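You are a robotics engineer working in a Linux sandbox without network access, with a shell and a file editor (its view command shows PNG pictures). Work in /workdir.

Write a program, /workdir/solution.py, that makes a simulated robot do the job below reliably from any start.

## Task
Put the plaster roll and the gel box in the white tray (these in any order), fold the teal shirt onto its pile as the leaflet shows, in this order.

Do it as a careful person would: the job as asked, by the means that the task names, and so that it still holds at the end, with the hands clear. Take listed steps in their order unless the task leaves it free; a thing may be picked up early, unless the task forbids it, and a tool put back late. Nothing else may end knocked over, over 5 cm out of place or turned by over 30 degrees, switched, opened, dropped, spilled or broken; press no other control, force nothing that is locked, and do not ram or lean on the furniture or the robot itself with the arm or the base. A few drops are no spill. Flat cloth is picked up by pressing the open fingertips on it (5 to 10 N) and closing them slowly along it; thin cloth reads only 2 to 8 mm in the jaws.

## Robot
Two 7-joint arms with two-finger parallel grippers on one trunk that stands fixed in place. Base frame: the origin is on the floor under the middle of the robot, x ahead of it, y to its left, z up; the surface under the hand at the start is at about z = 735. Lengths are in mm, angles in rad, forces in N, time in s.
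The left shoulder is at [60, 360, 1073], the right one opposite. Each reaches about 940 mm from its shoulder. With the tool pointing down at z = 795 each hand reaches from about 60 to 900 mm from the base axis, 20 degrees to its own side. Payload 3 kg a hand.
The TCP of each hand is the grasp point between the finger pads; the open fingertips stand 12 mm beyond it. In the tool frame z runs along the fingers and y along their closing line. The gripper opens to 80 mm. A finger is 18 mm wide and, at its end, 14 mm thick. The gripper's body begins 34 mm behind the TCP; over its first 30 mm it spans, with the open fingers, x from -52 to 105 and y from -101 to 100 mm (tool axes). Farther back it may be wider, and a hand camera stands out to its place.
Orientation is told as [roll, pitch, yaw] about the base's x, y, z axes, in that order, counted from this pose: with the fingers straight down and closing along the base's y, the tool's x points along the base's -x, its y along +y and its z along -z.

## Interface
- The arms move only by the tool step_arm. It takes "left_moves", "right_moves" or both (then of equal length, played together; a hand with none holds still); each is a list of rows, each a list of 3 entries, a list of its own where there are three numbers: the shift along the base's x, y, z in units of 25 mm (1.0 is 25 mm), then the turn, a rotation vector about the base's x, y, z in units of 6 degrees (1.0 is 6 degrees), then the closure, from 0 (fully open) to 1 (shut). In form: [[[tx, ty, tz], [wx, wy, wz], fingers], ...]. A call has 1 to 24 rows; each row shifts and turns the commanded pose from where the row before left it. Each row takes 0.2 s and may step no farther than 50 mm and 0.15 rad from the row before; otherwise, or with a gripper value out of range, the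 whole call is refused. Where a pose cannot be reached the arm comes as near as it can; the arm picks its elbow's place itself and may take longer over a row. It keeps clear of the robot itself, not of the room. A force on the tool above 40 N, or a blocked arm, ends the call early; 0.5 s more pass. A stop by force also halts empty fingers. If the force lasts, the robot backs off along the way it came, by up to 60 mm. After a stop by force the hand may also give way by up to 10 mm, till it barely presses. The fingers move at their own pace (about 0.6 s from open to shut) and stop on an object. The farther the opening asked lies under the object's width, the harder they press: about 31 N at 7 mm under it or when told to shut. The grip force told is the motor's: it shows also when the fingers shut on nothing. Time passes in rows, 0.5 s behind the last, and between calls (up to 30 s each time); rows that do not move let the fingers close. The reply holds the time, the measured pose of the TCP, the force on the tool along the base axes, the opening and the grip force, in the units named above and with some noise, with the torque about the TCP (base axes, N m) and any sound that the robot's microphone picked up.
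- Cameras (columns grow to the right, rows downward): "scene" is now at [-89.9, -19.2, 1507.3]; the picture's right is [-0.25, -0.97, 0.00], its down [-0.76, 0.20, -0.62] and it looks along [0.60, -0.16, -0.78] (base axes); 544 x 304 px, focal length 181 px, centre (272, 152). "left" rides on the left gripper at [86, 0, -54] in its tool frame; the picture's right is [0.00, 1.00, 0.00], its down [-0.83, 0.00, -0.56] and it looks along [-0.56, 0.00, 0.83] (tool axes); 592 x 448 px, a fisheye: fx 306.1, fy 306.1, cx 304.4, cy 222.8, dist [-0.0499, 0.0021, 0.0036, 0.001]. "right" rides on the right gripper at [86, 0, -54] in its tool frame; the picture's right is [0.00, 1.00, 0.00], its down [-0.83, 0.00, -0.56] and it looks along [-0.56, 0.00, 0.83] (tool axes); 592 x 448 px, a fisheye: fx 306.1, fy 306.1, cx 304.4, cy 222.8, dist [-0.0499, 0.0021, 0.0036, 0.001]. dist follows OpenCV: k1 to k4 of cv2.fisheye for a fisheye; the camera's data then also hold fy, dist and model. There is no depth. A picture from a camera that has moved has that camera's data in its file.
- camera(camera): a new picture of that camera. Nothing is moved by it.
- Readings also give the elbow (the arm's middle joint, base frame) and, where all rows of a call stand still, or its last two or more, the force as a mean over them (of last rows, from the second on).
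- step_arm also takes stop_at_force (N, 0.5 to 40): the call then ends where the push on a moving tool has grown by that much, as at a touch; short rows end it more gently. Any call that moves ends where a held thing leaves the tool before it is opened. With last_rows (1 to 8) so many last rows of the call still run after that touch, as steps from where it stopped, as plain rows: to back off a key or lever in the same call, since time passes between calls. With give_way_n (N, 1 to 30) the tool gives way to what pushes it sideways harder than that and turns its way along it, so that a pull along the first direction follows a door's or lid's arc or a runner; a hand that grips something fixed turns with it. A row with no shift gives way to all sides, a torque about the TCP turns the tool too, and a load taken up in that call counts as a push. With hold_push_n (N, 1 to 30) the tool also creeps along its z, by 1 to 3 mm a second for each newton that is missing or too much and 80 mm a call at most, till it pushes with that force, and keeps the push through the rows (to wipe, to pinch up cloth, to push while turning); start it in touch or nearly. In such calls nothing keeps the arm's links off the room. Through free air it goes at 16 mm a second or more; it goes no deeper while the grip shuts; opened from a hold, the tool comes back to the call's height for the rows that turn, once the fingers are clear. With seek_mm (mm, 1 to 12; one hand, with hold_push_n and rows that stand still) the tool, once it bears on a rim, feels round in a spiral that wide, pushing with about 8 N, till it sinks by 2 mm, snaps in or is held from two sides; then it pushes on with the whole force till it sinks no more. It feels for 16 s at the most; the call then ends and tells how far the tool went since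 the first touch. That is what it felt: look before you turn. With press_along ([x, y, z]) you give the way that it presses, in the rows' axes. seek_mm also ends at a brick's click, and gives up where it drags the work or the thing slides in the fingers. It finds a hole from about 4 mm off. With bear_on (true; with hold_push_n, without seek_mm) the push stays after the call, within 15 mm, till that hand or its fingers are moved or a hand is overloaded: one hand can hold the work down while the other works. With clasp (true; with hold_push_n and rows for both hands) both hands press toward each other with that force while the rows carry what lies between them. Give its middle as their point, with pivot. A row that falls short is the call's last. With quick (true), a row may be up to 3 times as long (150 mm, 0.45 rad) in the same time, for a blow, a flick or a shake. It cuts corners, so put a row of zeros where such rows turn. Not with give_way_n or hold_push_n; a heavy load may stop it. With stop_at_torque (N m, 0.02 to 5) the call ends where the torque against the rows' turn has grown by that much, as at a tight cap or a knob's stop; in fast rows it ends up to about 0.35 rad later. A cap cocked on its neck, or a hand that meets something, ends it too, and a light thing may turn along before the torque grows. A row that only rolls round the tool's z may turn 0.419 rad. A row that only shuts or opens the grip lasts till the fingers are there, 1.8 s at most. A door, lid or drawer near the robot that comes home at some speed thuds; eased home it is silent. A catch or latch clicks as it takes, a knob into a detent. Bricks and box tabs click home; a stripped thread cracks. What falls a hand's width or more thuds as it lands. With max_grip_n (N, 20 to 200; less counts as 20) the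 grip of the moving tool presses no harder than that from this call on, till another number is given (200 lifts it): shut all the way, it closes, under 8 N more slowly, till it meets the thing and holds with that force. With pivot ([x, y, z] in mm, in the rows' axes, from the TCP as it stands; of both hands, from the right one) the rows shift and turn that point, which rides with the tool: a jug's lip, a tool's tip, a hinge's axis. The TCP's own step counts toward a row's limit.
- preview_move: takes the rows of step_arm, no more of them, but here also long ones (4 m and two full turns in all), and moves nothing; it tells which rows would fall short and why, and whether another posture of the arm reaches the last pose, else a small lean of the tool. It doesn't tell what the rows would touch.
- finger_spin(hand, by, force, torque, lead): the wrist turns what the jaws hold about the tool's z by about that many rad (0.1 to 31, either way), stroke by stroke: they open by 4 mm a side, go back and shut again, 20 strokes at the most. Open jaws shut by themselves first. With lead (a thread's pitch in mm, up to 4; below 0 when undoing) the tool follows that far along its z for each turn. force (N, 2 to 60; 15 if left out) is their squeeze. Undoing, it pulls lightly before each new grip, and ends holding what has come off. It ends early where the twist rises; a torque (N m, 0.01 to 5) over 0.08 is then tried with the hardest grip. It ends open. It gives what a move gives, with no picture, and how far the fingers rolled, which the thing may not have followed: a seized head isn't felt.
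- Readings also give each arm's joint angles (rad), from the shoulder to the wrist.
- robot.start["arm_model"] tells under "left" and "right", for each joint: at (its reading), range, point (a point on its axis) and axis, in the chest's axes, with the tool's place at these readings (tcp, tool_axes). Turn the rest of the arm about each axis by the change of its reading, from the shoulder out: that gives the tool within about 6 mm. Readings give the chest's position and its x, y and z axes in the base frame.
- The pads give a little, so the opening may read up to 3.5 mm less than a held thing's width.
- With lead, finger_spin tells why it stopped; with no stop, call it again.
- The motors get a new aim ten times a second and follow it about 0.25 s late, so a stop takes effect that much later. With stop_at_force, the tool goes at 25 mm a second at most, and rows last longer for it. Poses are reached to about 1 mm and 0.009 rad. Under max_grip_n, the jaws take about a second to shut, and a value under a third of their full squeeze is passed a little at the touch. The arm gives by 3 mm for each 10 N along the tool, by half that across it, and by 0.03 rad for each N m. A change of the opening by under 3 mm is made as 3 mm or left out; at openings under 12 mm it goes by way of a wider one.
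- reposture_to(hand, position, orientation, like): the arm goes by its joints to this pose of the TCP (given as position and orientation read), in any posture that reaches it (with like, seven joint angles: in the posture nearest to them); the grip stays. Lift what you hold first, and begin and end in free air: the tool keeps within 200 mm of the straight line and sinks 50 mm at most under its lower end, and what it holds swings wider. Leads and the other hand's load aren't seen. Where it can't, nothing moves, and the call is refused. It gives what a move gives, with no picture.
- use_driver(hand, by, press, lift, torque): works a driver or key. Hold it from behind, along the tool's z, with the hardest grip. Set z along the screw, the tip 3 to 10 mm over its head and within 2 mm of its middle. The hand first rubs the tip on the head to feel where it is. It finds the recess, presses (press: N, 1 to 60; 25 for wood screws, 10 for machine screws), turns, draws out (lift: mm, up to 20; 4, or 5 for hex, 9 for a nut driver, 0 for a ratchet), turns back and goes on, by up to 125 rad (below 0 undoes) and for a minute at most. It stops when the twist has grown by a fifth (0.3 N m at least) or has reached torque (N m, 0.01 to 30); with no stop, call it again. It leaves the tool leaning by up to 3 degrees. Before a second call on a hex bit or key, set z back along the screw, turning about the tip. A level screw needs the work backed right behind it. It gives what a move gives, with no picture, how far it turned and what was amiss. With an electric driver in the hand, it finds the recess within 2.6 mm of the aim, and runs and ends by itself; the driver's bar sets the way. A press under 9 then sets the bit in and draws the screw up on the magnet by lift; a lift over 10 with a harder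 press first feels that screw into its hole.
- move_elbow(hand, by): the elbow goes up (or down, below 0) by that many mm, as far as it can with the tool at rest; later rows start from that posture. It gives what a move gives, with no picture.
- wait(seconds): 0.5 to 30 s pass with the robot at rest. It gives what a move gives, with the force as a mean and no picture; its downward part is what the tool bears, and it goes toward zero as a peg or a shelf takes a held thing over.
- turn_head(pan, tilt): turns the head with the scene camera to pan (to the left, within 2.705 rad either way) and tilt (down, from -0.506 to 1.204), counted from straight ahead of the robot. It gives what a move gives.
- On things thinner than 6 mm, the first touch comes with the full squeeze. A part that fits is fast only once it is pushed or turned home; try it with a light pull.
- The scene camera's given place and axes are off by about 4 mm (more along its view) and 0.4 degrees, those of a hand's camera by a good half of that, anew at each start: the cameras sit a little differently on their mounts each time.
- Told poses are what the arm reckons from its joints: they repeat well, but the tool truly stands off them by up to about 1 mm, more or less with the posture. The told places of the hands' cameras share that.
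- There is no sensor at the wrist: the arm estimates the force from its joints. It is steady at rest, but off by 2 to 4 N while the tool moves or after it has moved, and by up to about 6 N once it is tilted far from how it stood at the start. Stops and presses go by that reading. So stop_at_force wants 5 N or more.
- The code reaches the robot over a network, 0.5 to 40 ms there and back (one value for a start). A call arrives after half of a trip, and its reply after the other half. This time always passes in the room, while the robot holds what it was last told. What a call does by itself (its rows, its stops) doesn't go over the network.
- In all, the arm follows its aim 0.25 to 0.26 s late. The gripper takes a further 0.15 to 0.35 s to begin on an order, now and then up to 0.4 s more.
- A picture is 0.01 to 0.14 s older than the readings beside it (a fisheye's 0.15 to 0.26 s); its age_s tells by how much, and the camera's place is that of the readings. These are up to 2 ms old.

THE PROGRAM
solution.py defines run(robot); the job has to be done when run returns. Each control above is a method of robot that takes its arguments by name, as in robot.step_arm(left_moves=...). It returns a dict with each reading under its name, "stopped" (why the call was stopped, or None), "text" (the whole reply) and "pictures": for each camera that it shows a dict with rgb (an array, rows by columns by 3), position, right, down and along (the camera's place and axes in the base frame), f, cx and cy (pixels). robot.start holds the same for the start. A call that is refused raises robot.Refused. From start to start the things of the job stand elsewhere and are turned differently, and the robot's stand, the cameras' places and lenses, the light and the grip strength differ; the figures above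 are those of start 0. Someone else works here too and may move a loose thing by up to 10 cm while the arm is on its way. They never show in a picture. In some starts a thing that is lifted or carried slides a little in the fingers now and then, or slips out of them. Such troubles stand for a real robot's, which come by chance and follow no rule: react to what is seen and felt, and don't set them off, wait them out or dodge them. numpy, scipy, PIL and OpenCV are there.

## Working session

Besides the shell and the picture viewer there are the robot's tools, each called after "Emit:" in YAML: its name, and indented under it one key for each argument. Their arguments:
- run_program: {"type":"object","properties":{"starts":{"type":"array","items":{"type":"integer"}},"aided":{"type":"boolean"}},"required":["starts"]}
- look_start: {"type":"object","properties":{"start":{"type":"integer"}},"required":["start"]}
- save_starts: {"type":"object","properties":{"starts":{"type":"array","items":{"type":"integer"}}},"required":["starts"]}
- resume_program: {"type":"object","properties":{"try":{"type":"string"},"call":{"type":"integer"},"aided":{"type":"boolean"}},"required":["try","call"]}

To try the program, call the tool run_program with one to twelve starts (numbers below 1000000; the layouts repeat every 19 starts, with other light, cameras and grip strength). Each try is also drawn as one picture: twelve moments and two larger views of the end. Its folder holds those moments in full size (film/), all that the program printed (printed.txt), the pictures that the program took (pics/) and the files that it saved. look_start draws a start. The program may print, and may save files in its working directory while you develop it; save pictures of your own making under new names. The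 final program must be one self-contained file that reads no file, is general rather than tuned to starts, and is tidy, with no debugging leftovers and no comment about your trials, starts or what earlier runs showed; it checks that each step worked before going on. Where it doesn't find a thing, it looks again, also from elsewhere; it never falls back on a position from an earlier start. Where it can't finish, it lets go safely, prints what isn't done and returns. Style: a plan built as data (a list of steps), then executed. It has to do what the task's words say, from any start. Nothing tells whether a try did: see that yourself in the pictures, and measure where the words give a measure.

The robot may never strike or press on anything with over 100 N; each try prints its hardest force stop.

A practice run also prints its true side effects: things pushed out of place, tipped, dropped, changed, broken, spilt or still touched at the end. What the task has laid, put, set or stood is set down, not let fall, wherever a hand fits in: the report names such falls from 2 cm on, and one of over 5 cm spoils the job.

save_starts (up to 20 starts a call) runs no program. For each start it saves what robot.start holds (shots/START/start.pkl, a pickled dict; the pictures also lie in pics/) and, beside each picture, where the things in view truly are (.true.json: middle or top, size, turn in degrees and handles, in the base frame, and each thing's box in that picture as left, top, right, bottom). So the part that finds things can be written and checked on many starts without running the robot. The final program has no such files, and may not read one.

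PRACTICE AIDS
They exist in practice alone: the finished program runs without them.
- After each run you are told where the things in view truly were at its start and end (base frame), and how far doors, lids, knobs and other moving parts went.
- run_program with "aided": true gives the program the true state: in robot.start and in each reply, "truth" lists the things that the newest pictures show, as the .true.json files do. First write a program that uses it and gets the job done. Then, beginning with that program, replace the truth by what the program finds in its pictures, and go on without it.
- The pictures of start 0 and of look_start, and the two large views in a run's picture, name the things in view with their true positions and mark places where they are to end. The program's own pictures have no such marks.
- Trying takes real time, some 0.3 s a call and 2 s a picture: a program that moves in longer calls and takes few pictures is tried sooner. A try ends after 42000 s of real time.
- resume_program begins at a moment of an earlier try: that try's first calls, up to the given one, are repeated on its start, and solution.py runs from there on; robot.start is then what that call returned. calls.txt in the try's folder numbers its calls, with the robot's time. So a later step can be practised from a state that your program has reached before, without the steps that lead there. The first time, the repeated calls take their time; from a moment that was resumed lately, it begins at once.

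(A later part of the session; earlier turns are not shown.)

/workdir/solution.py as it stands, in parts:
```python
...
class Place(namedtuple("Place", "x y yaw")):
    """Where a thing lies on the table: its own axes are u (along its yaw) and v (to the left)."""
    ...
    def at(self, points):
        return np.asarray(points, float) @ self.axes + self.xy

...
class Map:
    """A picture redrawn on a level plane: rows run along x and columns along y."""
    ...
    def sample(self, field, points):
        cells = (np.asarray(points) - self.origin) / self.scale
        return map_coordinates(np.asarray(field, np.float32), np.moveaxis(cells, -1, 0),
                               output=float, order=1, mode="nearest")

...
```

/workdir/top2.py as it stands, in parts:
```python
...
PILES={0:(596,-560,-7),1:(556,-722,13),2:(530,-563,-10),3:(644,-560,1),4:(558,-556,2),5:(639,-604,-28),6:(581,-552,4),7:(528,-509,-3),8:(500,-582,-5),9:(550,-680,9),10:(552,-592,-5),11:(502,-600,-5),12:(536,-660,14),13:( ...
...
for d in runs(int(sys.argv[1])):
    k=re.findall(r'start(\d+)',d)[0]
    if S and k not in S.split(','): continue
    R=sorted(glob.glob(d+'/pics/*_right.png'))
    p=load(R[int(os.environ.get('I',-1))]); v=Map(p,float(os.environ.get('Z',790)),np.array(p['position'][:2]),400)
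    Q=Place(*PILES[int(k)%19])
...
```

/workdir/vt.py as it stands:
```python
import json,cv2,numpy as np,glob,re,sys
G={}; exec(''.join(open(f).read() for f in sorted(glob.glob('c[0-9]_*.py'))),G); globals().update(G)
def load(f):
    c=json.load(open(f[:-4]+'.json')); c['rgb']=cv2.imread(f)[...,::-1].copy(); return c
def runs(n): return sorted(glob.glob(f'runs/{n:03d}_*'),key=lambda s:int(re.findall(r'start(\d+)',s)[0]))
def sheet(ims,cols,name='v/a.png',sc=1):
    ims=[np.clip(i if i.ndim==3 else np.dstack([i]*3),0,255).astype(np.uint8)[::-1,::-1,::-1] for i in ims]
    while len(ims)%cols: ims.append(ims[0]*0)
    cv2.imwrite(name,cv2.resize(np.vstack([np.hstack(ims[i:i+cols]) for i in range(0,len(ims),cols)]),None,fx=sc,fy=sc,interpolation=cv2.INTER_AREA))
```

Emit:
run_program:
  starts: [342,343,345,346,347,350,354,355,357,358,359,360]

```text
start 342: the program ran to its end; ended at 215 s after 122 calls; force stops 0; side effects: none; picture: runs/025_start342/film.png
truly, at the start (base frame, mm): plaster roll middle [738.0, 117.0, 747.0], turned 5.0 degrees; shirt tray top [575.0, 210.0, 739.0], turned -83.0 degrees; gel box middle [467.0, 51.0, 748.0], turned -35.0 degrees; teal shirt middle [661.0, -200.0, 737.0], its own corners (two of the hem, then the upper outer ends) [[429.0, -367.0, 737.0], [430.0, -34.0, 737.0], [776.0, 52.0, 738.0], [776.0, -453.0, 738.0]], the middle of its top edge [864.0, -200.0, 737.0], 100% lying open; white tray middle [575.0, 210.0, 750.0], turned -83.0 degrees; red tape gun middle [589.0, 404.0, 764.0], turned 10.0 degrees; brown carton right wall middle [555.0, 610.0, 739.0], turned to 2.0 degrees (shut 90.0, open 0.0); brown carton right bottom flap middle [473.0, 610.0, 739.0], turned to -0.0 degrees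 (shut 90.0, open 0.0); brown carton right top flap middle [638.0, 610.0, 739.0], turned to -0.0 degrees (shut 90.0, open 0.0); folded teal shirt middle [596.0, -560.0, 766.0], turned -97.0 degrees; brown carton back wall middle [555.0, 640.0, 746.0], turned to 178.0 degrees (shut 90.0, open 0.0); brown carton back bottom flap middle [469.0, 640.0, 746.0], turned to 0.0 degrees (shut 90.0, open 0.0); folded teal shirt middle [593.0, -574.0, 745.0], turned -99.0 degrees; brown carton back top flap middle [641.0, 640.0, 746.0], turned to 0.0 degrees (shut 90.0, open 0.0)
truly, at the end (base frame, mm): plaster roll middle [611.0, 211.0, 751.0], turned 12.0 degrees; shirt tray top [575.0, 209.0, 739.0], turned -83.0 degrees; gel box middle [540.0, 201.0, 752.0], turned -84.0 degrees; teal shirt middle [478.0, -528.0, 772.0], its own corners (two of the hem, then the upper outer ends) [[579.0, -527.0, 787.0], [545.0, -575.0, 783.0], [511.0, -486.0, 798.0], [472.0, -590.0, 767.0]], the middle of its top edge [593.0, -552.0, 786.0], 24% lying open; folded teal shirt middle [596.0, -560.0, 766.0], turned -97.0 degrees; folded teal shirt middle [593.0, -574.0, 745.0], turned -99.0 degrees; red tape gun middle [589.0, 404.0, 764.0], turned 10.0 degrees; white tray middle [575.0, 209.0, 750.0], turned -83.0 degrees; brown carton right bottom flap middle [473.0, 610.0, 739.0], turned to -0.0 degrees (shut 90.0, open 0.0); brown carton right wall middle [555.0, 610.0, 739.0], turned to 2.0 degrees (shut 90.0, open 0.0); brown carton back bottom flap middle [469.0, 640.0, 746.0], turned to 0.0 degrees (shut 90.0, open 0.0); brown carton back wall middle [555.0, 640.0, 746.0], turned to 178.0 degrees (shut 90.0, open 0.0)
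truly, parts that move: brown carton right wall turns from 90 (shut) to 0 (open) degrees: 2 at the start, 2 to 2 on the way, 2 at the end; brown carton right bottom flap turns from 90 (shut) to 0 (open) degrees: -0 at the start, -0 to -0 on the way, -0 at the end; brown carton right top flap turns from 90 (shut) to 0 (open) degrees: -0 at the start, -0 to -0 on the way, -0 at the end; brown carton back wall turns from 90 (shut) to 0 (open) degrees: 178 at the start, 178 to 178 on the way, 178 at the end; brown carton back bottom flap turns from 90 (shut) to 0 (open) degrees: 0 at the start, 0 to 0 on the way, 0 at the end; brown carton back top flap turns from 90 (shut) to 0 (open) degrees: 0 at the start, 0 to 0 on the way, 0 at the end
Stopped: the shirt does not lie square on the pile.
Not done: see that the shirt lies square on the pile

start 343: the program ran to its end; ended at 195 s after 108 calls; force stops 0; side effects: none; picture: runs/025_start343/film.png
truly, at the start (base frame, mm): plaster roll middle [553.0, -22.0, 747.0], turned -94.0 degrees; shirt tray top [586.0, 110.0, 739.0], turned -88.0 degrees; gel box middle [543.0, -94.0, 748.0], turned 16.0 degrees; teal shirt middle [661.0, -300.0, 737.0], its own corners (two of the hem, then the upper outer ends) [[430.0, -467.0, 737.0], [430.0, -134.0, 737.0], [776.0, -48.0, 738.0], [776.0, -552.0, 738.0]], the middle of its top edge [864.0, -300.0, 737.0], 100% lying open; white tray middle [586.0, 110.0, 750.0], turned -88.0 degrees; red tape gun middle [589.0, 304.0, 764.0], turned 10.0 degrees; folded teal shirt middle [556.0, -722.0, 766.0], turned -77.0 degrees
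truly, at the end (base frame, mm): plaster roll middle [622.0, 105.0, 751.0], turned -39.0 degrees; shirt tray top [586.0, 109.0, 739.0], turned -88.0 degrees; gel box middle [549.0, 100.0, 752.0], turned -89.0 degrees; teal shirt middle [449.0, -739.0, 776.0], its own corners (two of the hem, then the upper outer ends) [[533.0, -712.0, 784.0], [535.0, -758.0, 780.0], [464.0, -690.0, 797.0], [465.0, -805.0, 783.0]], the middle of its top edge [562.0, -717.0, 784.0], 24% lying open; folded teal shirt middle [556.0, -722.0, 766.0], turned -77.0 degrees; folded teal shirt middle [559.0, -724.0, 745.0], turned -80.0 degrees; red tape gun middle [589.0, 304.0, 764.0], turned 10.0 degrees; brown carton right bottom flap middle [473.0, 510.0, 739.0], turned to -0.0 degrees (shut 90.0, open 0.0); brown carton back bottom flap middle [469.0, 540.0, 746.0], turned to 0.0 degrees (shut 90.0, open 0.0); brown carton right wall middle [555.0, 510.0, 739.0], turned to 2.0 degrees (shut 90.0, open 0.0); brown carton back wall middle [555.0, 540.0, 746.0], turned to 178.0 degrees (shut 90.0, open 0.0); white tray middle [586.0, 109.0, 750.0], turned -88.0 degrees; brown carton right top flap middle [637.0, 510.0, 739.0], turned to -0.0 degrees (shut 90.0, open 0.0); brown carton back top flap middle [641.0, 540.0, 746.0], turned to 0.0 degrees (shut 90.0, open 0.0); leaflet middle [867.0, -818.0, 868.0], turned -99.0 degrees
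truly, parts that move: brown carton back top flap turns from 90 (shut) to 0 (open) degrees: 0 at the start, 0 to 0 on the way, 0 at the end; brown carton back wall turns from 90 (shut) to 0 (open) degrees: 178 at the start, 178 to 178 on the way, 178 at the end; brown carton right wall turns from 90 (shut) to 0 (open) degrees: 2 at the start, 2 to 2 on the way, 2 at the end; brown carton right bottom flap turns from 90 (shut) to 0 (open) degrees: -0 at the start, -0 to -0 on the way, -0 at the end; brown carton back bottom flap turns from 90 (shut) to 0 (open) degrees: 0 at the start, 0 to 0 on the way, 0 at the end; brown carton right top flap turns from 90 (shut) to 0 (open) degrees: -0 at the start, -0 to -0 on the way, -0 at the end
Stopped: the shirt does not lie square on the pile.
Not done: see that the shirt lies square on the pile

start 345: the program ran to its end; ended at 197 s after 104 calls; force stops 0; side effects: none; picture: runs/025_start345/film.png
truly, at the start (base frame, mm): plaster roll middle [546.0, 47.0, 747.0], turned -104.0 degrees; shirt tray top [555.0, 173.0, 739.0], turned -93.0 degrees; gel box middle [636.0, 40.0, 748.0], turned -162.0 degrees; teal shirt middle [711.0, -200.0, 737.0], its own corners (two of the hem, then the upper outer ends) [[479.0, -367.0, 737.0], [480.0, -34.0, 737.0], [826.0, 52.0, 738.0], [826.0, -453.0, 738.0]], the middle of its top edge [914.0, -200.0, 737.0], 100% lying open; white tray middle [555.0, 173.0, 750.0], turned -93.0 degrees; red tape gun middle [639.0, 404.0, 764.0], turned 10.0 degrees; folded teal shirt middle [644.0, -560.0, 766.0], turned -89.0 degrees; folded teal shirt middle [643.0, -569.0, 745.0], turned -91.0 degrees
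truly, at the end (base frame, mm): plaster roll middle [597.0, 167.0, 751.0], turned -58.0 degrees; shirt tray top [555.0, 173.0, 739.0], turned -93.0 degrees; gel box middle [523.0, 169.0, 752.0], turned 87.0 degrees; teal shirt middle [631.0, -558.0, 789.0], its own corners (two of the hem, then the upper outer ends) [[716.0, -532.0, 785.0], [715.0, -592.0, 782.0], [661.0, -501.0, 791.0], [649.0, -611.0, 786.0]], the middle of its top edge [756.0, -553.0, 778.0], 28% lying open; folded teal shirt middle [644.0, -560.0, 766.0], turned -89.0 degrees; folded teal shirt middle [643.0, -569.0, 745.0], turned -91.0 degrees; white tray middle [555.0, 173.0, 750.0], turned -93.0 degrees; leaflet middle [936.0, -712.0, 868.0], turned -103.0 degrees; red tape gun middle [639.0, 404.0, 764.0], turned 10.0 degrees; brown carton right bottom flap middle [523.0, 610.0, 739.0], turned to -0.0 degrees (shut 90.0, open 0.0); brown carton back bottom flap middle [519.0, 640.0, 746.0], turned to 0.0 degrees (shut 90.0, open 0.0); brown carton right wall middle [605.0, 610.0, 739.0], turned to 2.0 degrees (shut 90.0, open 0.0)
truly, parts that move: brown carton right bottom flap turns from 90 (shut) to 0 (open) degrees: -0 at the start, -0 to -0 on the way, -0 at the end; brown carton right wall turns from 90 (shut) to 0 (open) degrees: 2 at the start, 2 to 2 on the way, 2 at the end; brown carton back bottom flap turns from 90 (shut) to 0 (open) degrees: 0 at the start, 0 to 0 on the way, 0 at the end
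The roll and the box are in the tray, and the shirt lies folded on its pile.

start 346: the program ran to its end; ended at 214 s after 101 calls; force stops 0; side effects: none; picture: runs/025_start346/film.png
truly, at the start (base frame, mm): plaster roll middle [493.0, 25.0, 747.0], turned -103.0 degrees; shirt tray top [590.0, 201.0, 739.0], turned -119.0 degrees; gel box middle [577.0, 31.0, 748.0], turned 0.0 degrees; teal shirt middle [661.0, -200.0, 737.0], its own corners (two of the hem, then the upper outer ends) [[429.0, -367.0, 737.0], [430.0, -34.0, 737.0], [776.0, 52.0, 738.0], [776.0, -453.0, 738.0]], the middle of its top edge [864.0, -200.0, 737.0], 100% lying open; white tray middle [590.0, 201.0, 750.0], turned -119.0 degrees; red tape gun middle [589.0, 404.0, 764.0], turned 10.0 degrees; folded teal shirt middle [558.0, -556.0, 766.0], turned -88.0 degrees
truly, at the end (base frame, mm): plaster roll middle [624.0, 180.0, 751.0], turned -129.0 degrees; shirt tray top [590.0, 201.0, 739.0], turned -119.0 degrees; gel box middle [566.0, 216.0, 752.0], turned -119.0 degrees; teal shirt middle [542.0, -554.0, 790.0], its own corners (two of the hem, then the upper outer ends) [[619.0, -499.0, 780.0], [617.0, -600.0, 780.0], [571.0, -496.0, 804.0], [570.0, -609.0, 790.0]], the middle of its top edge [679.0, -544.0, 771.0], 29% lying open; folded teal shirt middle [558.0, -556.0, 766.0], turned -88.0 degrees; folded teal shirt middle [557.0, -564.0, 745.0], turned -90.0 degrees; red tape gun middle [589.0, 404.0, 764.0], turned 10.0 degrees; white tray middle [590.0, 201.0, 750.0], turned -119.0 degrees; leaflet middle [863.0, -701.0, 868.0], turned -106.0 degrees; brown carton right bottom flap middle [473.0, 610.0, 739.0], turned to -0.0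 degrees (shut 90.0, open 0.0); brown carton right wall middle [555.0, 610.0, 739.0], turned to 2.0 degrees (shut 90.0, open 0.0); brown carton back bottom flap middle [469.0, 640.0, 746.0], turned to 0.0 degrees (shut 90.0, open 0.0); brown carton back wall middle [555.0, 640.0, 746.0], turned to 178.0 degrees (shut 90.0, open 0.0)
truly, parts that move: brown carton right top flap turns from 90 (shut) to 0 (open) degrees: -0 at the start, -0 to -0 on the way, -0 at the end; brown carton right wall turns from 90 (shut) to 0 (open) degrees: 2 at the start, 2 to 2 on the way, 2 at the end; brown carton back wall turns from 90 (shut) to 0 (open) degrees: 178 at the start, 178 to 178 on the way, 178 at the end; brown carton back top flap turns from 90 (shut) to 0 (open) degrees: 0 at the start, 0 to 0 on the way, 0 at the end; brown carton back bottom flap turns from 90 (shut) to 0 (open) degrees: 0 at the start, 0 to 0 on the way, 0 at the end; brown carton right bottom flap turns from 90 (shut) to 0 (open) degrees: -0 at the start, -0 to -0 on the way, -0 at the end
The roll and the box are in the tray, and the shirt lies folded on its pile.

start 347: the program ran to its end; ended at 203 s after 108 calls; force stops 0; side effects: none; picture: runs/025_start347/film.png
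truly, at the start (base frame, mm): plaster roll middle [537.0, 46.0, 747.0], turned -126.0 degrees; shirt tray top [546.0, 180.0, 739.0], turned -86.0 degrees; gel box middle [766.0, 127.0, 748.0], turned -107.0 degrees; teal shirt middle [711.0, -200.0, 737.0], its own corners (two of the hem, then the upper outer ends) [[479.0, -367.0, 737.0], [480.0, -34.0, 737.0], [826.0, 52.0, 738.0], [826.0, -453.0, 738.0]], the middle of its top edge [914.0, -200.0, 737.0], 100% lying open; white tray middle [546.0, 180.0, 750.0], turned -86.0 degrees; red tape gun middle [639.0, 404.0, 764.0], turned 10.0 degrees; brown carton right bottom flap middle [523.0, 610.0, 739.0], turned to -0.0 degrees (shut 90.0, open 0.0); brown carton right wall middle [605.0, 610.0, 739.0], turned to 2.0 degrees (shut 90.0, open 0.0)
truly, at the end (base frame, mm): plaster roll middle [584.0, 178.0, 751.0], turned -123.0 degrees; shirt tray top [546.0, 180.0, 739.0], turned -86.0 degrees; gel box middle [515.0, 171.0, 752.0], turned -86.0 degrees; teal shirt middle [561.0, -549.0, 779.0], its own corners (two of the hem, then the upper outer ends) [[656.0, -574.0, 793.0], [614.0, -627.0, 782.0], [605.0, -524.0, 801.0], [568.0, -592.0, 789.0]], the middle of its top edge [666.0, -599.0, 778.0], 25% lying open; folded teal shirt middle [639.0, -604.0, 766.0], turned -118.0 degrees; folded teal shirt middle [632.0, -606.0, 745.0], turned -120.0 degrees; white tray middle [546.0, 180.0, 750.0], turned -86.0 degrees; red tape gun middle [639.0, 404.0, 764.0], turned 10.0 degrees; brown carton right bottom flap middle [523.0, 610.0, 739.0], turned to -0.0 degrees (shut 90.0, open 0.0); leaflet middle [948.0, -719.0, 868.0], turned -101.0 degrees; brown carton back bottom flap middle [519.0, 640.0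, 746.0], turned to 0.0 degrees (shut 90.0, open 0.0); brown carton right wall middle [605.0, 610.0, 739.0], turned to 2.0 degrees (shut 90.0, open 0.0)
truly, parts that move: brown carton right bottom flap turns from 90 (shut) to 0 (open) degrees: -0 at the start, -0 to -0 on the way, -0 at the end; brown carton right wall turns from 90 (shut) to 0 (open) degrees: 2 at the start, 2 to 2 on the way, 2 at the end; brown carton right top flap turns from 90 (shut) to 0 (open) degrees: -0 at the start, -0 to -0 on the way, -0 at the end; brown carton back bottom flap turns from 90 (shut) to 0 (open) degrees: 0 at the start, 0 to 0 on the way, 0 at the end
Stopped: the shirt does not lie square on the pile.
Not done: see that the shirt lies square on the pile

start 350: the program ran to its end; ended at 203 s after 106 calls; force stops 1, the hardest at 40 N; side effects: none; picture: runs/025_start350/film.png
truly, at the start (base frame, mm): plaster roll middle [389.0, -2.0, 747.0], turned -107.0 degrees; shirt tray top [466.0, 133.0, 739.0], turned -75.0 degrees; gel box middle [484.0, 6.0, 748.0], turned -7.0 degrees; teal shirt middle [611.0, -250.0, 737.0], its own corners (two of the hem, then the upper outer ends) [[379.0, -417.0, 737.0], [380.0, -84.0, 737.0], [726.0, 2.0, 738.0], [726.0, -503.0, 738.0]], the middle of its top edge [814.0, -250.0, 737.0], 100% lying open; white tray middle [466.0, 133.0, 750.0], turned -75.0 degrees; red tape gun middle [539.0, 354.0, 764.0], turned 10.0 degrees; folded teal shirt middle [500.0, -582.0, 766.0], turned -95.0 degrees; folded teal shirt middle [498.0, -595.0, 745.0], turned -97.0 degrees
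truly, at the end (base frame, mm): plaster roll middle [501.0, 145.0, 751.0], turned -123.0 degrees; shirt tray top [466.0, 133.0, 739.0], turned -75.0 degrees; gel box middle [435.0, 129.0, 752.0], turned -75.0 degrees; teal shirt middle [488.0, -582.0, 793.0], its own corners (two of the hem, then the upper outer ends) [[569.0, -552.0, 780.0], [552.0, -607.0, 779.0], [529.0, -532.0, 798.0], [503.0, -637.0, 792.0]], the middle of its top edge [615.0, -605.0, 783.0], 27% lying open; folded teal shirt middle [500.0, -582.0, 766.0], turned -95.0 degrees; folded teal shirt middle [498.0, -595.0, 745.0], turned -97.0 degrees; red tape gun middle [539.0, 354.0, 764.0], turned 10.0 degrees; white tray middle [466.0, 133.0, 750.0], turned -75.0 degrees; leaflet middle [793.0, -755.0, 868.0], turned -102.0 degrees; brown carton right bottom flap middle [423.0, 560.0, 739.0], turned to -0.0 degrees (shut 90.0, open 0.0); brown carton right wall middle [505.0, 560.0, 739.0], turned to 2.0 degrees (shut 90.0, open 0.0); brown carton back bottom flap middle [419.0, 590.0, 746.0], turned to 0.0 degrees (shut 90.0, open 0.0); brown carton back wall middle [505.0, 590.0, 746.0], turned to 178.0 degrees (shut 90.0, open 0.0); brown carton right top flap middle [588.0, 560.0, 739.0], turned to -0.0 degrees (shut 90.0, open 0.0); brown carton back top flap middle [591.0, 590.0, 746.0], turned to 0.0 degrees (shut 90.0, open 0.0)
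truly, parts that move: brown carton right wall turns from 90 (shut) to 0 (open) degrees: 2 at the start, 2 to 2 on the way, 2 at the end; brown carton right bottom flap turns from 90 (shut) to 0 (open) degrees: -0 at the start, -0 to -0 on the way, -0 at the end; brown carton back wall turns from 90 (shut) to 0 (open) degrees: 178 at the start, 178 to 178 on the way, 178 at the end; brown carton back bottom flap turns from 90 (shut) to 0 (open) degrees: 0 at the start, 0 to 0 on the way, 0 at the end; brown carton right top flap turns from 90 (shut) to 0 (open) degrees: -0 at the start, -0 to -0 on the way, -0 at the end; brown carton back top flap turns from 90 (shut) to 0 (open) degrees: 0 at the start, 0 to 0 on the way, 0 at the end
The roll and the box are in the tray, and the shirt lies folded on its pile.

start 354: the program ran to its end; ended at 196 s after 102 calls; force stops 0; side effects: none; picture: runs/025_start354/film.png
truly, at the start (base frame, mm): plaster roll middle [375.0, 4.0, 747.0], turned -103.0 degrees; shirt tray top [441.0, 122.0, 739.0], turned -98.0 degrees; gel box middle [503.0, -16.0, 748.0], turned 3.0 degrees; teal shirt middle [611.0, -250.0, 737.0], its own corners (two of the hem, then the upper outer ends) [[380.0, -417.0, 737.0], [380.0, -84.0, 737.0], [726.0, 2.0, 738.0], [726.0, -502.0, 738.0]], the middle of its top edge [814.0, -250.0, 737.0], 100% lying open; white tray middle [441.0, 122.0, 750.0], turned -98.0 degrees; red tape gun middle [539.0, 354.0, 764.0], turned 10.0 degrees
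truly, at the end (base frame, mm): plaster roll middle [478.0, 112.0, 751.0], turned -152.0 degrees; shirt tray top [441.0, 122.0, 739.0], turned -98.0 degrees; gel box middle [409.0, 122.0, 752.0], turned -98.0 degrees; teal shirt middle [512.0, -662.0, 792.0], its own corners (two of the hem, then the upper outer ends) [[586.0, -621.0, 781.0], [604.0, -686.0, 782.0], [538.0, -624.0, 807.0], [550.0, -700.0, 794.0]], the middle of its top edge [633.0, -639.0, 778.0], 27% lying open; folded teal shirt middle [535.0, -660.0, 766.0], turned -76.0 degrees; folded teal shirt middle [537.0, -662.0, 745.0], turned -79.0 degrees; red tape gun middle [539.0, 354.0, 764.0], turned 10.0 degrees; leaflet middle [814.0, -770.0, 868.0], turned -96.0 degrees; white tray middle [441.0, 122.0, 750.0], turned -98.0 degrees; brown carton right bottom flap middle [423.0, 560.0, 739.0], turned to -0.0 degrees (shut 90.0, open 0.0); brown carton right wall middle [505.0, 560.0, 739.0], turned to 2.0 degrees (shut 90.0, open 0.0); brown carton back bottom flap middle [419.0, 590.0, 746.0], turned to 0.0 degrees (shut 90.0, open 0.0); brown carton back wall middle [505.0, 590.0, 746.0], turned to 178.0 degrees (shut 90.0, open 0.0); brown carton right top flap middle [587.0, 560.0, 739.0], turned to -0.0 degrees (shut 90.0, open 0.0); brown carton back top flap middle [591.0, 590.0, 746.0], turned to 0.0 degrees (shut 90.0, open 0.0)
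truly, parts that move: brown carton right bottom flap turns from 90 (shut) to 0 (open) degrees: -0 at the start, -0 to -0 on the way, -0 at the end; brown carton right wall turns from 90 (shut) to 0 (open) degrees: 2 at the start, 2 to 2 on the way, 2 at the end; brown carton back bottom flap turns from 90 (shut) to 0 (open) degrees: 0 at the start, 0 to 0 on the way, 0 at the end; brown carton back wall turns from 90 (shut) to 0 (open) degrees: 178 at the start, 178 to 178 on the way, 178 at the end; brown carton right top flap turns from 90 (shut) to 0 (open) degrees: -0 at the start, -0 to -0 on the way, -0 at the end; brown carton back top flap turns from 90 (shut) to 0 (open) degrees: 0 at the start, 0 to 0 on the way, 0 at the end
The roll and the box are in the tray, and the shirt lies folded on its pile.

start 355: the program ran to its end; ended at 214 s after 117 calls; force stops 0; side effects: none; picture: runs/025_start355/film.png
truly, at the start (base frame, mm): plaster roll middle [391.0, 202.0, 747.0], turned -87.0 degrees; shirt tray top [445.0, 320.0, 739.0], turned -94.0 degrees; gel box middle [498.0, 169.0, 748.0], turned -9.0 degrees; teal shirt middle [611.0, -100.0, 737.0], its own corners (two of the hem, then the upper outer ends) [[379.0, -267.0, 737.0], [380.0, 66.0, 737.0], [726.0, 152.0, 738.0], [726.0, -353.0, 738.0]], the middle of its top edge [814.0, -100.0, 737.0], 100% lying open; red tape gun middle [539.0, 504.0, 764.0], turned 10.0 degrees; white tray middle [445.0, 320.0, 750.0], turned -94.0 degrees; brown carton right wall middle [505.0, 710.0, 739.0], turned to 2.0 degrees (shut 90.0, open 0.0); brown carton right top flap middle [588.0, 710.0, 739.0], turned to -0.0 degrees (shut 90.0, open 0.0); brown carton right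 bottom flap middle [423.0, 710.0, 739.0], turned to -0.0 degrees (shut 90.0, open 0.0)
truly, at the end (base frame, mm): plaster roll middle [487.0, 317.0, 751.0], turned 40.0 degrees; shirt tray top [445.0, 320.0, 739.0], turned -94.0 degrees; gel box middle [417.0, 324.0, 752.0], turned -94.0 degrees; teal shirt middle [407.0, -508.0, 775.0], its own corners (two of the hem, then the upper outer ends) [[495.0, -485.0, 798.0], [479.0, -539.0, 785.0], [426.0, -447.0, 792.0], [423.0, -557.0, 786.0]], the middle of its top edge [523.0, -493.0, 781.0], 25% lying open; folded teal shirt middle [514.0, -518.0, 766.0], turned -86.0 degrees; folded teal shirt middle [517.0, -525.0, 745.0], turned -88.0 degrees; white tray middle [445.0, 320.0, 750.0], turned -94.0 degrees; red tape gun middle [539.0, 504.0, 764.0], turned 10.0 degrees; leaflet middle [828.0, -615.0, 868.0], turned -102.0 degrees
truly, parts that move: brown carton right wall turns from 90 (shut) to 0 (open) degrees: 2 at the start, 2 to 2 on the way, 2 at the end; brown carton right top flap turns from 90 (shut) to 0 (open) degrees: -0 at the start, -0 to -0 on the way, -0 at the end; brown carton right bottom flap turns from 90 (shut) to 0 (open) degrees: -0 at the start, -0 to -0 on the way, -0 at the end; brown carton back wall turns from 90 (shut) to 0 (open) degrees: 178 at the start, 178 to 178 on the way, 178 at the end; brown carton back bottom flap turns from 90 (shut) to 0 (open) degrees: 0 at the start, 0 to 0 on the way, 0 at the end; brown carton back top flap turns from 90 (shut) to 0 (open) degrees: 0 at the start, 0 to 0 on the way, 0 at the end
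Stopped: the shirt does not lie square on the pile.
Not done: see that the shirt lies square on the pile

start 357: the program ran to its end; ended at 199 s after 103 calls; force stops 0; side effects: none; picture: runs/025_start357/film.png
truly, at the start (base frame, mm): plaster roll middle [438.0, 90.0, 747.0], turned -83.0 degrees; shirt tray top [568.0, 236.0, 739.0], turned -85.0 degrees; gel box middle [533.0, 114.0, 748.0], turned -19.0 degrees; teal shirt middle [661.0, -150.0, 737.0], its own corners (two of the hem, then the upper outer ends) [[429.0, -317.0, 737.0], [430.0, 16.0, 737.0], [776.0, 102.0, 738.0], [776.0, -403.0, 738.0]], the middle of its top edge [864.0, -150.0, 737.0], 100% lying open; white tray middle [568.0, 236.0, 750.0], turned -85.0 degrees; red tape gun middle [589.0, 454.0, 764.0], turned 10.0 degrees
truly, at the end (base frame, mm): plaster roll middle [608.0, 236.0, 751.0], turned -79.0 degrees; shirt tray top [568.0, 236.0, 739.0], turned -85.0 degrees; gel box middle [538.0, 228.0, 752.0], turned -85.0 degrees; teal shirt middle [535.0, -501.0, 791.0], its own corners (two of the hem, then the upper outer ends) [[637.0, -470.0, 783.0], [595.0, -546.0, 780.0], [566.0, -445.0, 795.0], [553.0, -554.0, 795.0]], the middle of its top edge [658.0, -511.0, 778.0], 27% lying open; folded teal shirt middle [563.0, -511.0, 766.0], turned -98.0 degrees; folded teal shirt middle [560.0, -525.0, 745.0], turned -101.0 degrees; white tray middle [568.0, 236.0, 750.0], turned -85.0 degrees; red tape gun middle [589.0, 454.0, 764.0], turned 10.0 degrees; leaflet middle [856.0, -708.0, 868.0], turned -102.0 degrees; brown carton right bottom flap middle [473.0, 660.0, 739.0], turned to -0.0 degrees (shut 90.0, open 0.0)
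truly, parts that move: brown carton right top flap turns from 90 (shut) to 0 (open) degrees: -0 at the start, -0 to -0 on the way, -0 at the end; brown carton right wall turns from 90 (shut) to 0 (open) degrees: 2 at the start, 2 to 2 on the way, 2 at the end; brown carton right bottom flap turns from 90 (shut) to 0 (open) degrees: -0 at the start, -0 to -0 on the way, -0 at the end
The roll and the box are in the tray, and the shirt lies folded on its pile.

start 358: the program ran to its end; ended at 219 s after 106 calls; force stops 1, the hardest at 40 N; side effects: none; picture: runs/025_start358/film.png
truly, at the start (base frame, mm): plaster roll middle [383.0, -94.0, 747.0], turned -111.0 degrees; shirt tray top [539.0, 89.0, 739.0], turned -102.0 degrees; gel box middle [485.0, -40.0, 748.0], turned 19.0 degrees; teal shirt middle [611.0, -300.0, 737.0], its own corners (two of the hem, then the upper outer ends) [[379.0, -467.0, 737.0], [380.0, -134.0, 737.0], [726.0, -48.0, 738.0], [726.0, -553.0, 738.0]], the middle of its top edge [814.0, -300.0, 737.0], 100% lying open; white tray middle [539.0, 89.0, 750.0], turned -102.0 degrees; folded teal shirt middle [513.0, -670.0, 766.0], turned -104.0 degrees; red tape gun middle [539.0, 304.0, 764.0], turned 10.0 degrees; folded teal shirt middle [509.0, -680.0, 745.0], turned -106.0 degrees
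truly, at the end (base frame, mm): plaster roll middle [579.0, 82.0, 751.0], turned -124.0 degrees; shirt tray top [539.0, 89.0, 739.0], turned -102.0 degrees; gel box middle [508.0, 98.0, 752.0], turned -102.0 degrees; teal shirt middle [496.0, -666.0, 793.0], its own corners (two of the hem, then the upper outer ends) [[582.0, -665.0, 782.0], [570.0, -707.0, 789.0], [523.0, -605.0, 805.0], [511.0, -713.0, 787.0]], the middle of its top edge [614.0, -699.0, 786.0], 25% lying open; folded teal shirt middle [513.0, -670.0, 766.0], turned -104.0 degrees; folded teal shirt middle [509.0, -680.0, 745.0], turned -106.0 degrees; red tape gun middle [539.0, 304.0, 764.0], turned 10.0 degrees; brown carton right bottom flap middle [423.0, 510.0, 739.0], turned to -0.0 degrees (shut 90.0, open 0.0); brown carton right wall middle [505.0, 510.0, 739.0], turned to 2.0 degrees (shut 90.0, open 0.0); brown carton back bottom flap middle [419.0, 540.0, 746.0], turned to 0.0 degrees (shut 90.0, open 0.0); brown carton back wall middle [505.0, 540.0, 746.0], turned to 178.0 degrees (shut 90.0, open 0.0); brown carton right top flap middle [588.0, 510.0, 739.0], turned to -0.0 degrees (shut 90.0, open 0.0); leaflet middle [835.0, -848.0, 868.0], turned -96.0 degrees; brown carton back top flap middle [591.0, 540.0, 746.0], turned to 0.0 degrees (shut 90.0, open 0.0); white tray middle [539.0, 89.0, 750.0], turned -102.0 degrees
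truly, parts that move: brown carton right top flap turns from 90 (shut) to 0 (open) degrees: -0 at the start, -0 to -0 on the way, -0 at the end; brown carton right wall turns from 90 (shut) to 0 (open) degrees: 2 at the start, 2 to 2 on the way, 2 at the end; brown carton right bottom flap turns from 90 (shut) to 0 (open) degrees: -0 at the start, -0 to -0 on the way, -0 at the end; brown carton back wall turns from 90 (shut) to 0 (open) degrees: 178 at the start, 178 to 178 on the way, 178 at the end; brown carton back bottom flap turns from 90 (shut) to 0 (open) degrees: 0 at the start, 0 to 0 on the way, 0 at the end; brown carton back top flap turns from 90 (shut) to 0 (open) degrees: 0 at the start, 0 to 0 on the way, 0 at the end
The roll and the box are in the tray, and the shirt lies folded on its pile.

start 359: the program ran to its end; ended at 213 s after 121 calls; force stops 1, the hardest at 40 N; side effects: none; picture: runs/025_start359/film.png
truly, at the start (base frame, mm): plaster roll middle [392.0, -26.0, 747.0], turned -53.0 degrees; shirt tray top [536.0, 88.0, 739.0], turned -97.0 degrees; gel box middle [488.0, -30.0, 748.0], turned -17.0 degrees; teal shirt middle [611.0, -300.0, 737.0], its own corners (two of the hem, then the upper outer ends) [[380.0, -467.0, 737.0], [380.0, -134.0, 737.0], [726.0, -48.0, 738.0], [726.0, -552.0, 738.0]], the middle of its top edge [814.0, -300.0, 737.0], 100% lying open; white tray middle [536.0, 88.0, 750.0], turned -97.0 degrees; red tape gun middle [539.0, 304.0, 764.0], turned 10.0 degrees; folded teal shirt middle [496.0, -729.0, 766.0], turned -93.0 degrees; folded teal shirt middle [494.0, -741.0, 745.0], turned -96.0 degrees
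truly, at the end (base frame, mm): plaster roll middle [576.0, 81.0, 751.0], turned -64.0 degrees; shirt tray top [537.0, 88.0, 739.0], turned -97.0 degrees; gel box middle [507.0, 90.0, 752.0], turned -97.0 degrees; teal shirt middle [402.0, -714.0, 779.0], its own corners (two of the hem, then the upper outer ends) [[498.0, -687.0, 788.0], [473.0, -765.0, 782.0], [436.0, -674.0, 792.0], [414.0, -767.0, 788.0]], the middle of its top edge [524.0, -726.0, 790.0], 25% lying open; folded teal shirt middle [492.0, -729.0, 766.0], turned -93.0 degrees; folded teal shirt middle [491.0, -741.0, 745.0], turned -96.0 degrees; red tape gun middle [539.0, 304.0, 764.0], turned 10.0 degrees; brown carton right bottom flap middle [423.0, 510.0, 739.0], turned to -0.0 degrees (shut 90.0, open 0.0); brown carton right wall middle [505.0, 510.0, 739.0], turned to 2.0 degrees (shut 90.0, open 0.0); brown carton back bottom flap middle [419.0, 540.0, 746.0], turned to 0.0 degrees (shut 90.0, open 0.0); brown carton back wall middle [505.0, 540.0, 746.0], turned to 178.0 degrees (shut 90.0, open 0.0); brown carton right top flap middle [587.0, 510.0, 739.0], turned to -0.0 degrees (shut 90.0, open 0.0); brown carton back top flap middle [591.0, 540.0, 746.0], turned to 0.0 degrees (shut 90.0, open 0.0); white tray middle [537.0, 88.0, 750.0], turned -97.0 degrees; leaflet middle [811.0, -861.0, 868.0], turned -101.0 degrees
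truly, parts that move: brown carton right top flap turns from 90 (shut) to 0 (open) degrees: -0 at the start, -0 to -0 on the way, -0 at the end; brown carton right wall turns from 90 (shut) to 0 (open) degrees: 2 at the start, 2 to 2 on the way, 2 at the end; brown carton right bottom flap turns from 90 (shut) to 0 (open) degrees: -0 at the start, -0 to -0 on the way, -0 at the end; brown carton back bottom flap turns from 90 (shut) to 0 (open) degrees: 0 at the start, 0 to 0 on the way, 0 at the end; brown carton back wall turns from 90 (shut) to 0 (open) degrees: 178 at the start, 178 to 178 on the way, 178 at the end; brown carton back top flap turns from 90 (shut) to 0 (open) degrees: 0 at the start, 0 to 0 on the way, 0 at the end
Stopped: the shirt does not lie square on the pile.
Not done: see that the shirt lies square on the pile

start 360: the program ran to its end; ended at 192 s after 102 calls; force stops 0; side effects: none; picture: runs/025_start360/film.png
truly, at the start (base frame, mm): plaster roll middle [550.0, 55.0, 747.0], turned -92.0 degrees; shirt tray top [594.0, 188.0, 739.0], turned -63.0 degrees; gel box middle [648.0, 34.0, 748.0], turned 1.0 degrees; teal shirt middle [711.0, -200.0, 737.0], its own corners (two of the hem, then the upper outer ends) [[479.0, -367.0, 737.0], [480.0, -34.0, 737.0], [826.0, 52.0, 738.0], [826.0, -453.0, 738.0]], the middle of its top edge [914.0, -200.0, 737.0], 100% lying open; white tray middle [594.0, 188.0, 750.0], turned -63.0 degrees; red tape gun middle [639.0, 404.0, 764.0], turned 10.0 degrees; folded teal shirt middle [620.0, -598.0, 766.0], turned -98.0 degrees
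truly, at the end (base frame, mm): plaster roll middle [629.0, 210.0, 751.0], turned -4.0 degrees; shirt tray top [594.0, 188.0, 739.0], turned -63.0 degrees; gel box middle [564.0, 174.0, 752.0], turned -64.0 degrees; teal shirt middle [606.0, -591.0, 791.0], its own corners (two of the hem, then the upper outer ends) [[675.0, -573.0, 786.0], [681.0, -650.0, 782.0], [639.0, -538.0, 799.0], [627.0, -633.0, 794.0]], the middle of its top edge [738.0, -595.0, 777.0], 28% lying open; folded teal shirt middle [619.0, -598.0, 766.0], turned -98.0 degrees; folded teal shirt middle [616.0, -612.0, 745.0], turned -100.0 degrees; white tray middle [594.0, 188.0, 750.0], turned -63.0 degrees; leaflet middle [929.0, -742.0, 868.0], turned -107.0 degrees; red tape gun middle [639.0, 404.0, 764.0], turned 10.0 degrees; brown carton right bottom flap middle [523.0, 610.0, 739.0], turned to -0.0 degrees (shut 90.0, open 0.0); brown carton back bottom flap middle [519.0, 640.0, 746.0], turned to 0.0 degrees (shut 90.0, open 0.0); brown carton right wall middle [605.0, 610.0, 739.0], turned to 2.0 degrees (shut 90.0, open 0.0)
truly, parts that move: brown carton right wall turns from 90 (shut) to 0 (open) degrees: 2 at the start, 2 to 2 on the way, 2 at the end; brown carton back wall turns from 90 (shut) to 0 (open) degrees: 178 at the start, 178 to 178 on the way, 178 at the end; brown carton back top flap turns from 90 (shut) to 0 (open) degrees: 0 at the start, 0 to 0 on the way, 0 at the end; brown carton back bottom flap turns from 90 (shut) to 0 (open) degrees: 0 at the start, 0 to 0 on the way, 0 at the end; brown carton right bottom flap turns from 90 (shut) to 0 (open) degrees: -0 at the start, -0 to -0 on the way, -0 at the end
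The roll and the box are in the tray, and the shirt lies folded on its pile.
```

```bash
cd /workdir; cp solution.py old_sol_run25.txt; for s in 342 343 347 355 359 350 358 345; do echo "== $s $(tail -42 runs/025_start$s/calls.txt | awk 'NR>1{printf "%s%.1f ", substr($4,1,1),$2-p} {p=$2}')"; done; cat > pl.py <<'E'
# pl.py RUN : hanging picture and first picture after the lay-down
from vt import *
import os
exec(open('top2.py').read().split('\n')[3]); cols=[]; S=os.environ.get('S')
for d in runs(int(sys.argv[1])):
    k=re.findall(r'start(\d+)',d)[0]
    if S and k not in S.split(','): continue
    R=[load(f) for f in sorted(glob.glob(d+'/pics/*_right.png'))[1:]]; Q=Place(*PILES[int(k)%19])
    i=max(i for i,p in enumerate(R) if abs(p['right'][0])>.7 and p['position'][2]>1040 and p['position'][1]<-380)
    v=Map(R[i+1],785,Q.xy,300); g=np.dstack(np.meshgrid(np.arange(-250,140.),np.arange(-148,148.),indexing='ij')); P=Q.at(g)
    a=np.dstack([v.sample(v.rgb[...,c],P) for c in range(3)])[::-1,::-1]
    im=np.vstack([cv2.resize(R[i]['rgb'],(296,224),interpolation=cv2.INTER_AREA),a]); im=np.clip(255*(im/np.percentile(im,97))**.7,0,255).astype(np.uint8)[...,::-1].copy()
    cv2.putText(im,k,(3,14),0,.5,(0,0,255),1); cols.append(im)
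cv2.imwrite('v/a.png',cv2.resize(np.hstack(cols[:6]),None,fx=.7,fy=.7,interpolation=cv2.INTER_AREA))
E
S=342,343,347,355,359,358 python3 pl.py 25
```

```text
== 342 s5.3 s0.9 c0.0 s4.3 s1.9 s2.4 s4.1 c0.0 s1.5 c0.0 s2.2 c0.0 s2.6 c0.0 s1.9 c0.0 s2.2 c0.0 s2.4 s3.3 s0.9 s1.6 s2.9 s1.0 s1.7 s12.5 s0.9 s0.7 s2.2 c0.0 s1.5 c0.0 s2.2 c0.0 s2.5 c0.0 s2.0 c0.0 s2.1 c0.0 c0.1 
== 343 s1.9 s3.4 s2.9 c0.0 s3.4 c0.0 s1.9 c0.1 s3.9 c0.0 s4.0 c0.0 s3.6 c0.0 s1.1 s3.6 s2.9 s5.3 c0.0 s4.3 s1.9 s2.0 s3.5 c0.0 s1.8 c0.0 s2.0 s4.1 s0.9 s1.7 s3.1 s0.9 s1.8 s3.1 s0.9 s0.7 s2.2 c0.0 s1.8 c0.0 c0.0 
== 347 s3.9 c0.0 s3.8 c0.1 s1.7 c0.1 s4.0 c0.0 s4.0 c0.0 s3.8 c0.0 s1.2 s4.2 s3.0 s5.5 s1.3 c0.0 s5.2 s2.1 s1.9 s4.8 r2.5 c0.1 s1.8 c0.0 s2.0 s3.1 s1.0 s1.1 s2.9 s1.0 s1.7 s3.1 s1.0 s0.7 s2.4 c0.0 s1.8 c0.0 c0.1 
== 355 s1.8 s3.9 s3.2 c0.0 s3.5 c0.0 s1.8 c0.0 s4.0 c0.0 s4.0 c0.0 s3.5 c0.0 s1.2 s3.8 s3.1 s5.3 c0.0 s4.2 s1.9 s2.2 s3.7 c0.0 s1.8 c0.0 s2.0 s3.1 s0.9 s1.6 s3.0 s0.9 s1.7 s4.1 s0.9 s0.8 s2.1 c0.0 s1.8 c0.0 c0.0 
== 359 c0.0 s2.0 r1.7 c0.0 s4.0 c0.0 s3.9 c0.0 s3.7 c0.0 s1.2 s4.4 s2.9 s5.3 s0.9 c0.0 s3.6 s2.4 c0.0 s4.1 s1.9 s1.7 s4.0 c0.0 s1.7 c0.0 s2.0 s2.9 s1.1 s1.6 s2.9 s0.9 s1.7 s2.9 s1.0 s0.7 s2.1 c0.0 s1.8 c0.0 c0.1 
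== 350 s1.9 s3.1 s2.7 c0.0 s3.1 c0.0 s1.8 c0.0 s4.0 c0.0 s3.9 c0.0 s3.6 c0.0 s1.1 s3.5 s2.9 s5.4 s0.7 c0.0 s3.6 s2.6 c0.0 s4.2 s1.9 s2.0 s4.0 c0.0 s1.7 s5.2 s0.9 s1.6 s2.9 s1.0 s1.7 s12.6 s0.9 s0.7 s2.1 c0.0 c0.1 
== 358 s1.9 s3.2 s2.7 c0.0 s3.2 c0.0 s1.8 c0.0 s4.0 c0.0 s4.0 c0.0 s3.8 c0.0 s1.1 s3.4 s2.9 s5.3 s1.2 c0.0 s3.6 s2.6 c0.1 s4.1 s2.0 s2.0 s4.3 c0.0 s1.9 s7.8 s1.1 s1.6 s8.1 s0.9 s1.8 s2.9 s0.9 s0.7 s2.2 c0.0 c0.1 
== 345 s7.7 s4.8 s2.3 s1.2 s3.9 s3.1 c0.0 s3.5 c0.0 s1.8 c0.0 s3.9 c0.0 s4.0 c0.0 s3.7 c0.0 s1.3 s3.5 s2.7 s5.3 s0.7 c0.0 s4.4 s1.9 s3.0 s4.6 c0.0 s1.8 s3.1 s1.0 s1.6 s3.1 s0.9 s1.7 s3.1 s0.9 s0.8 s2.0 c0.0 c0.1 
```

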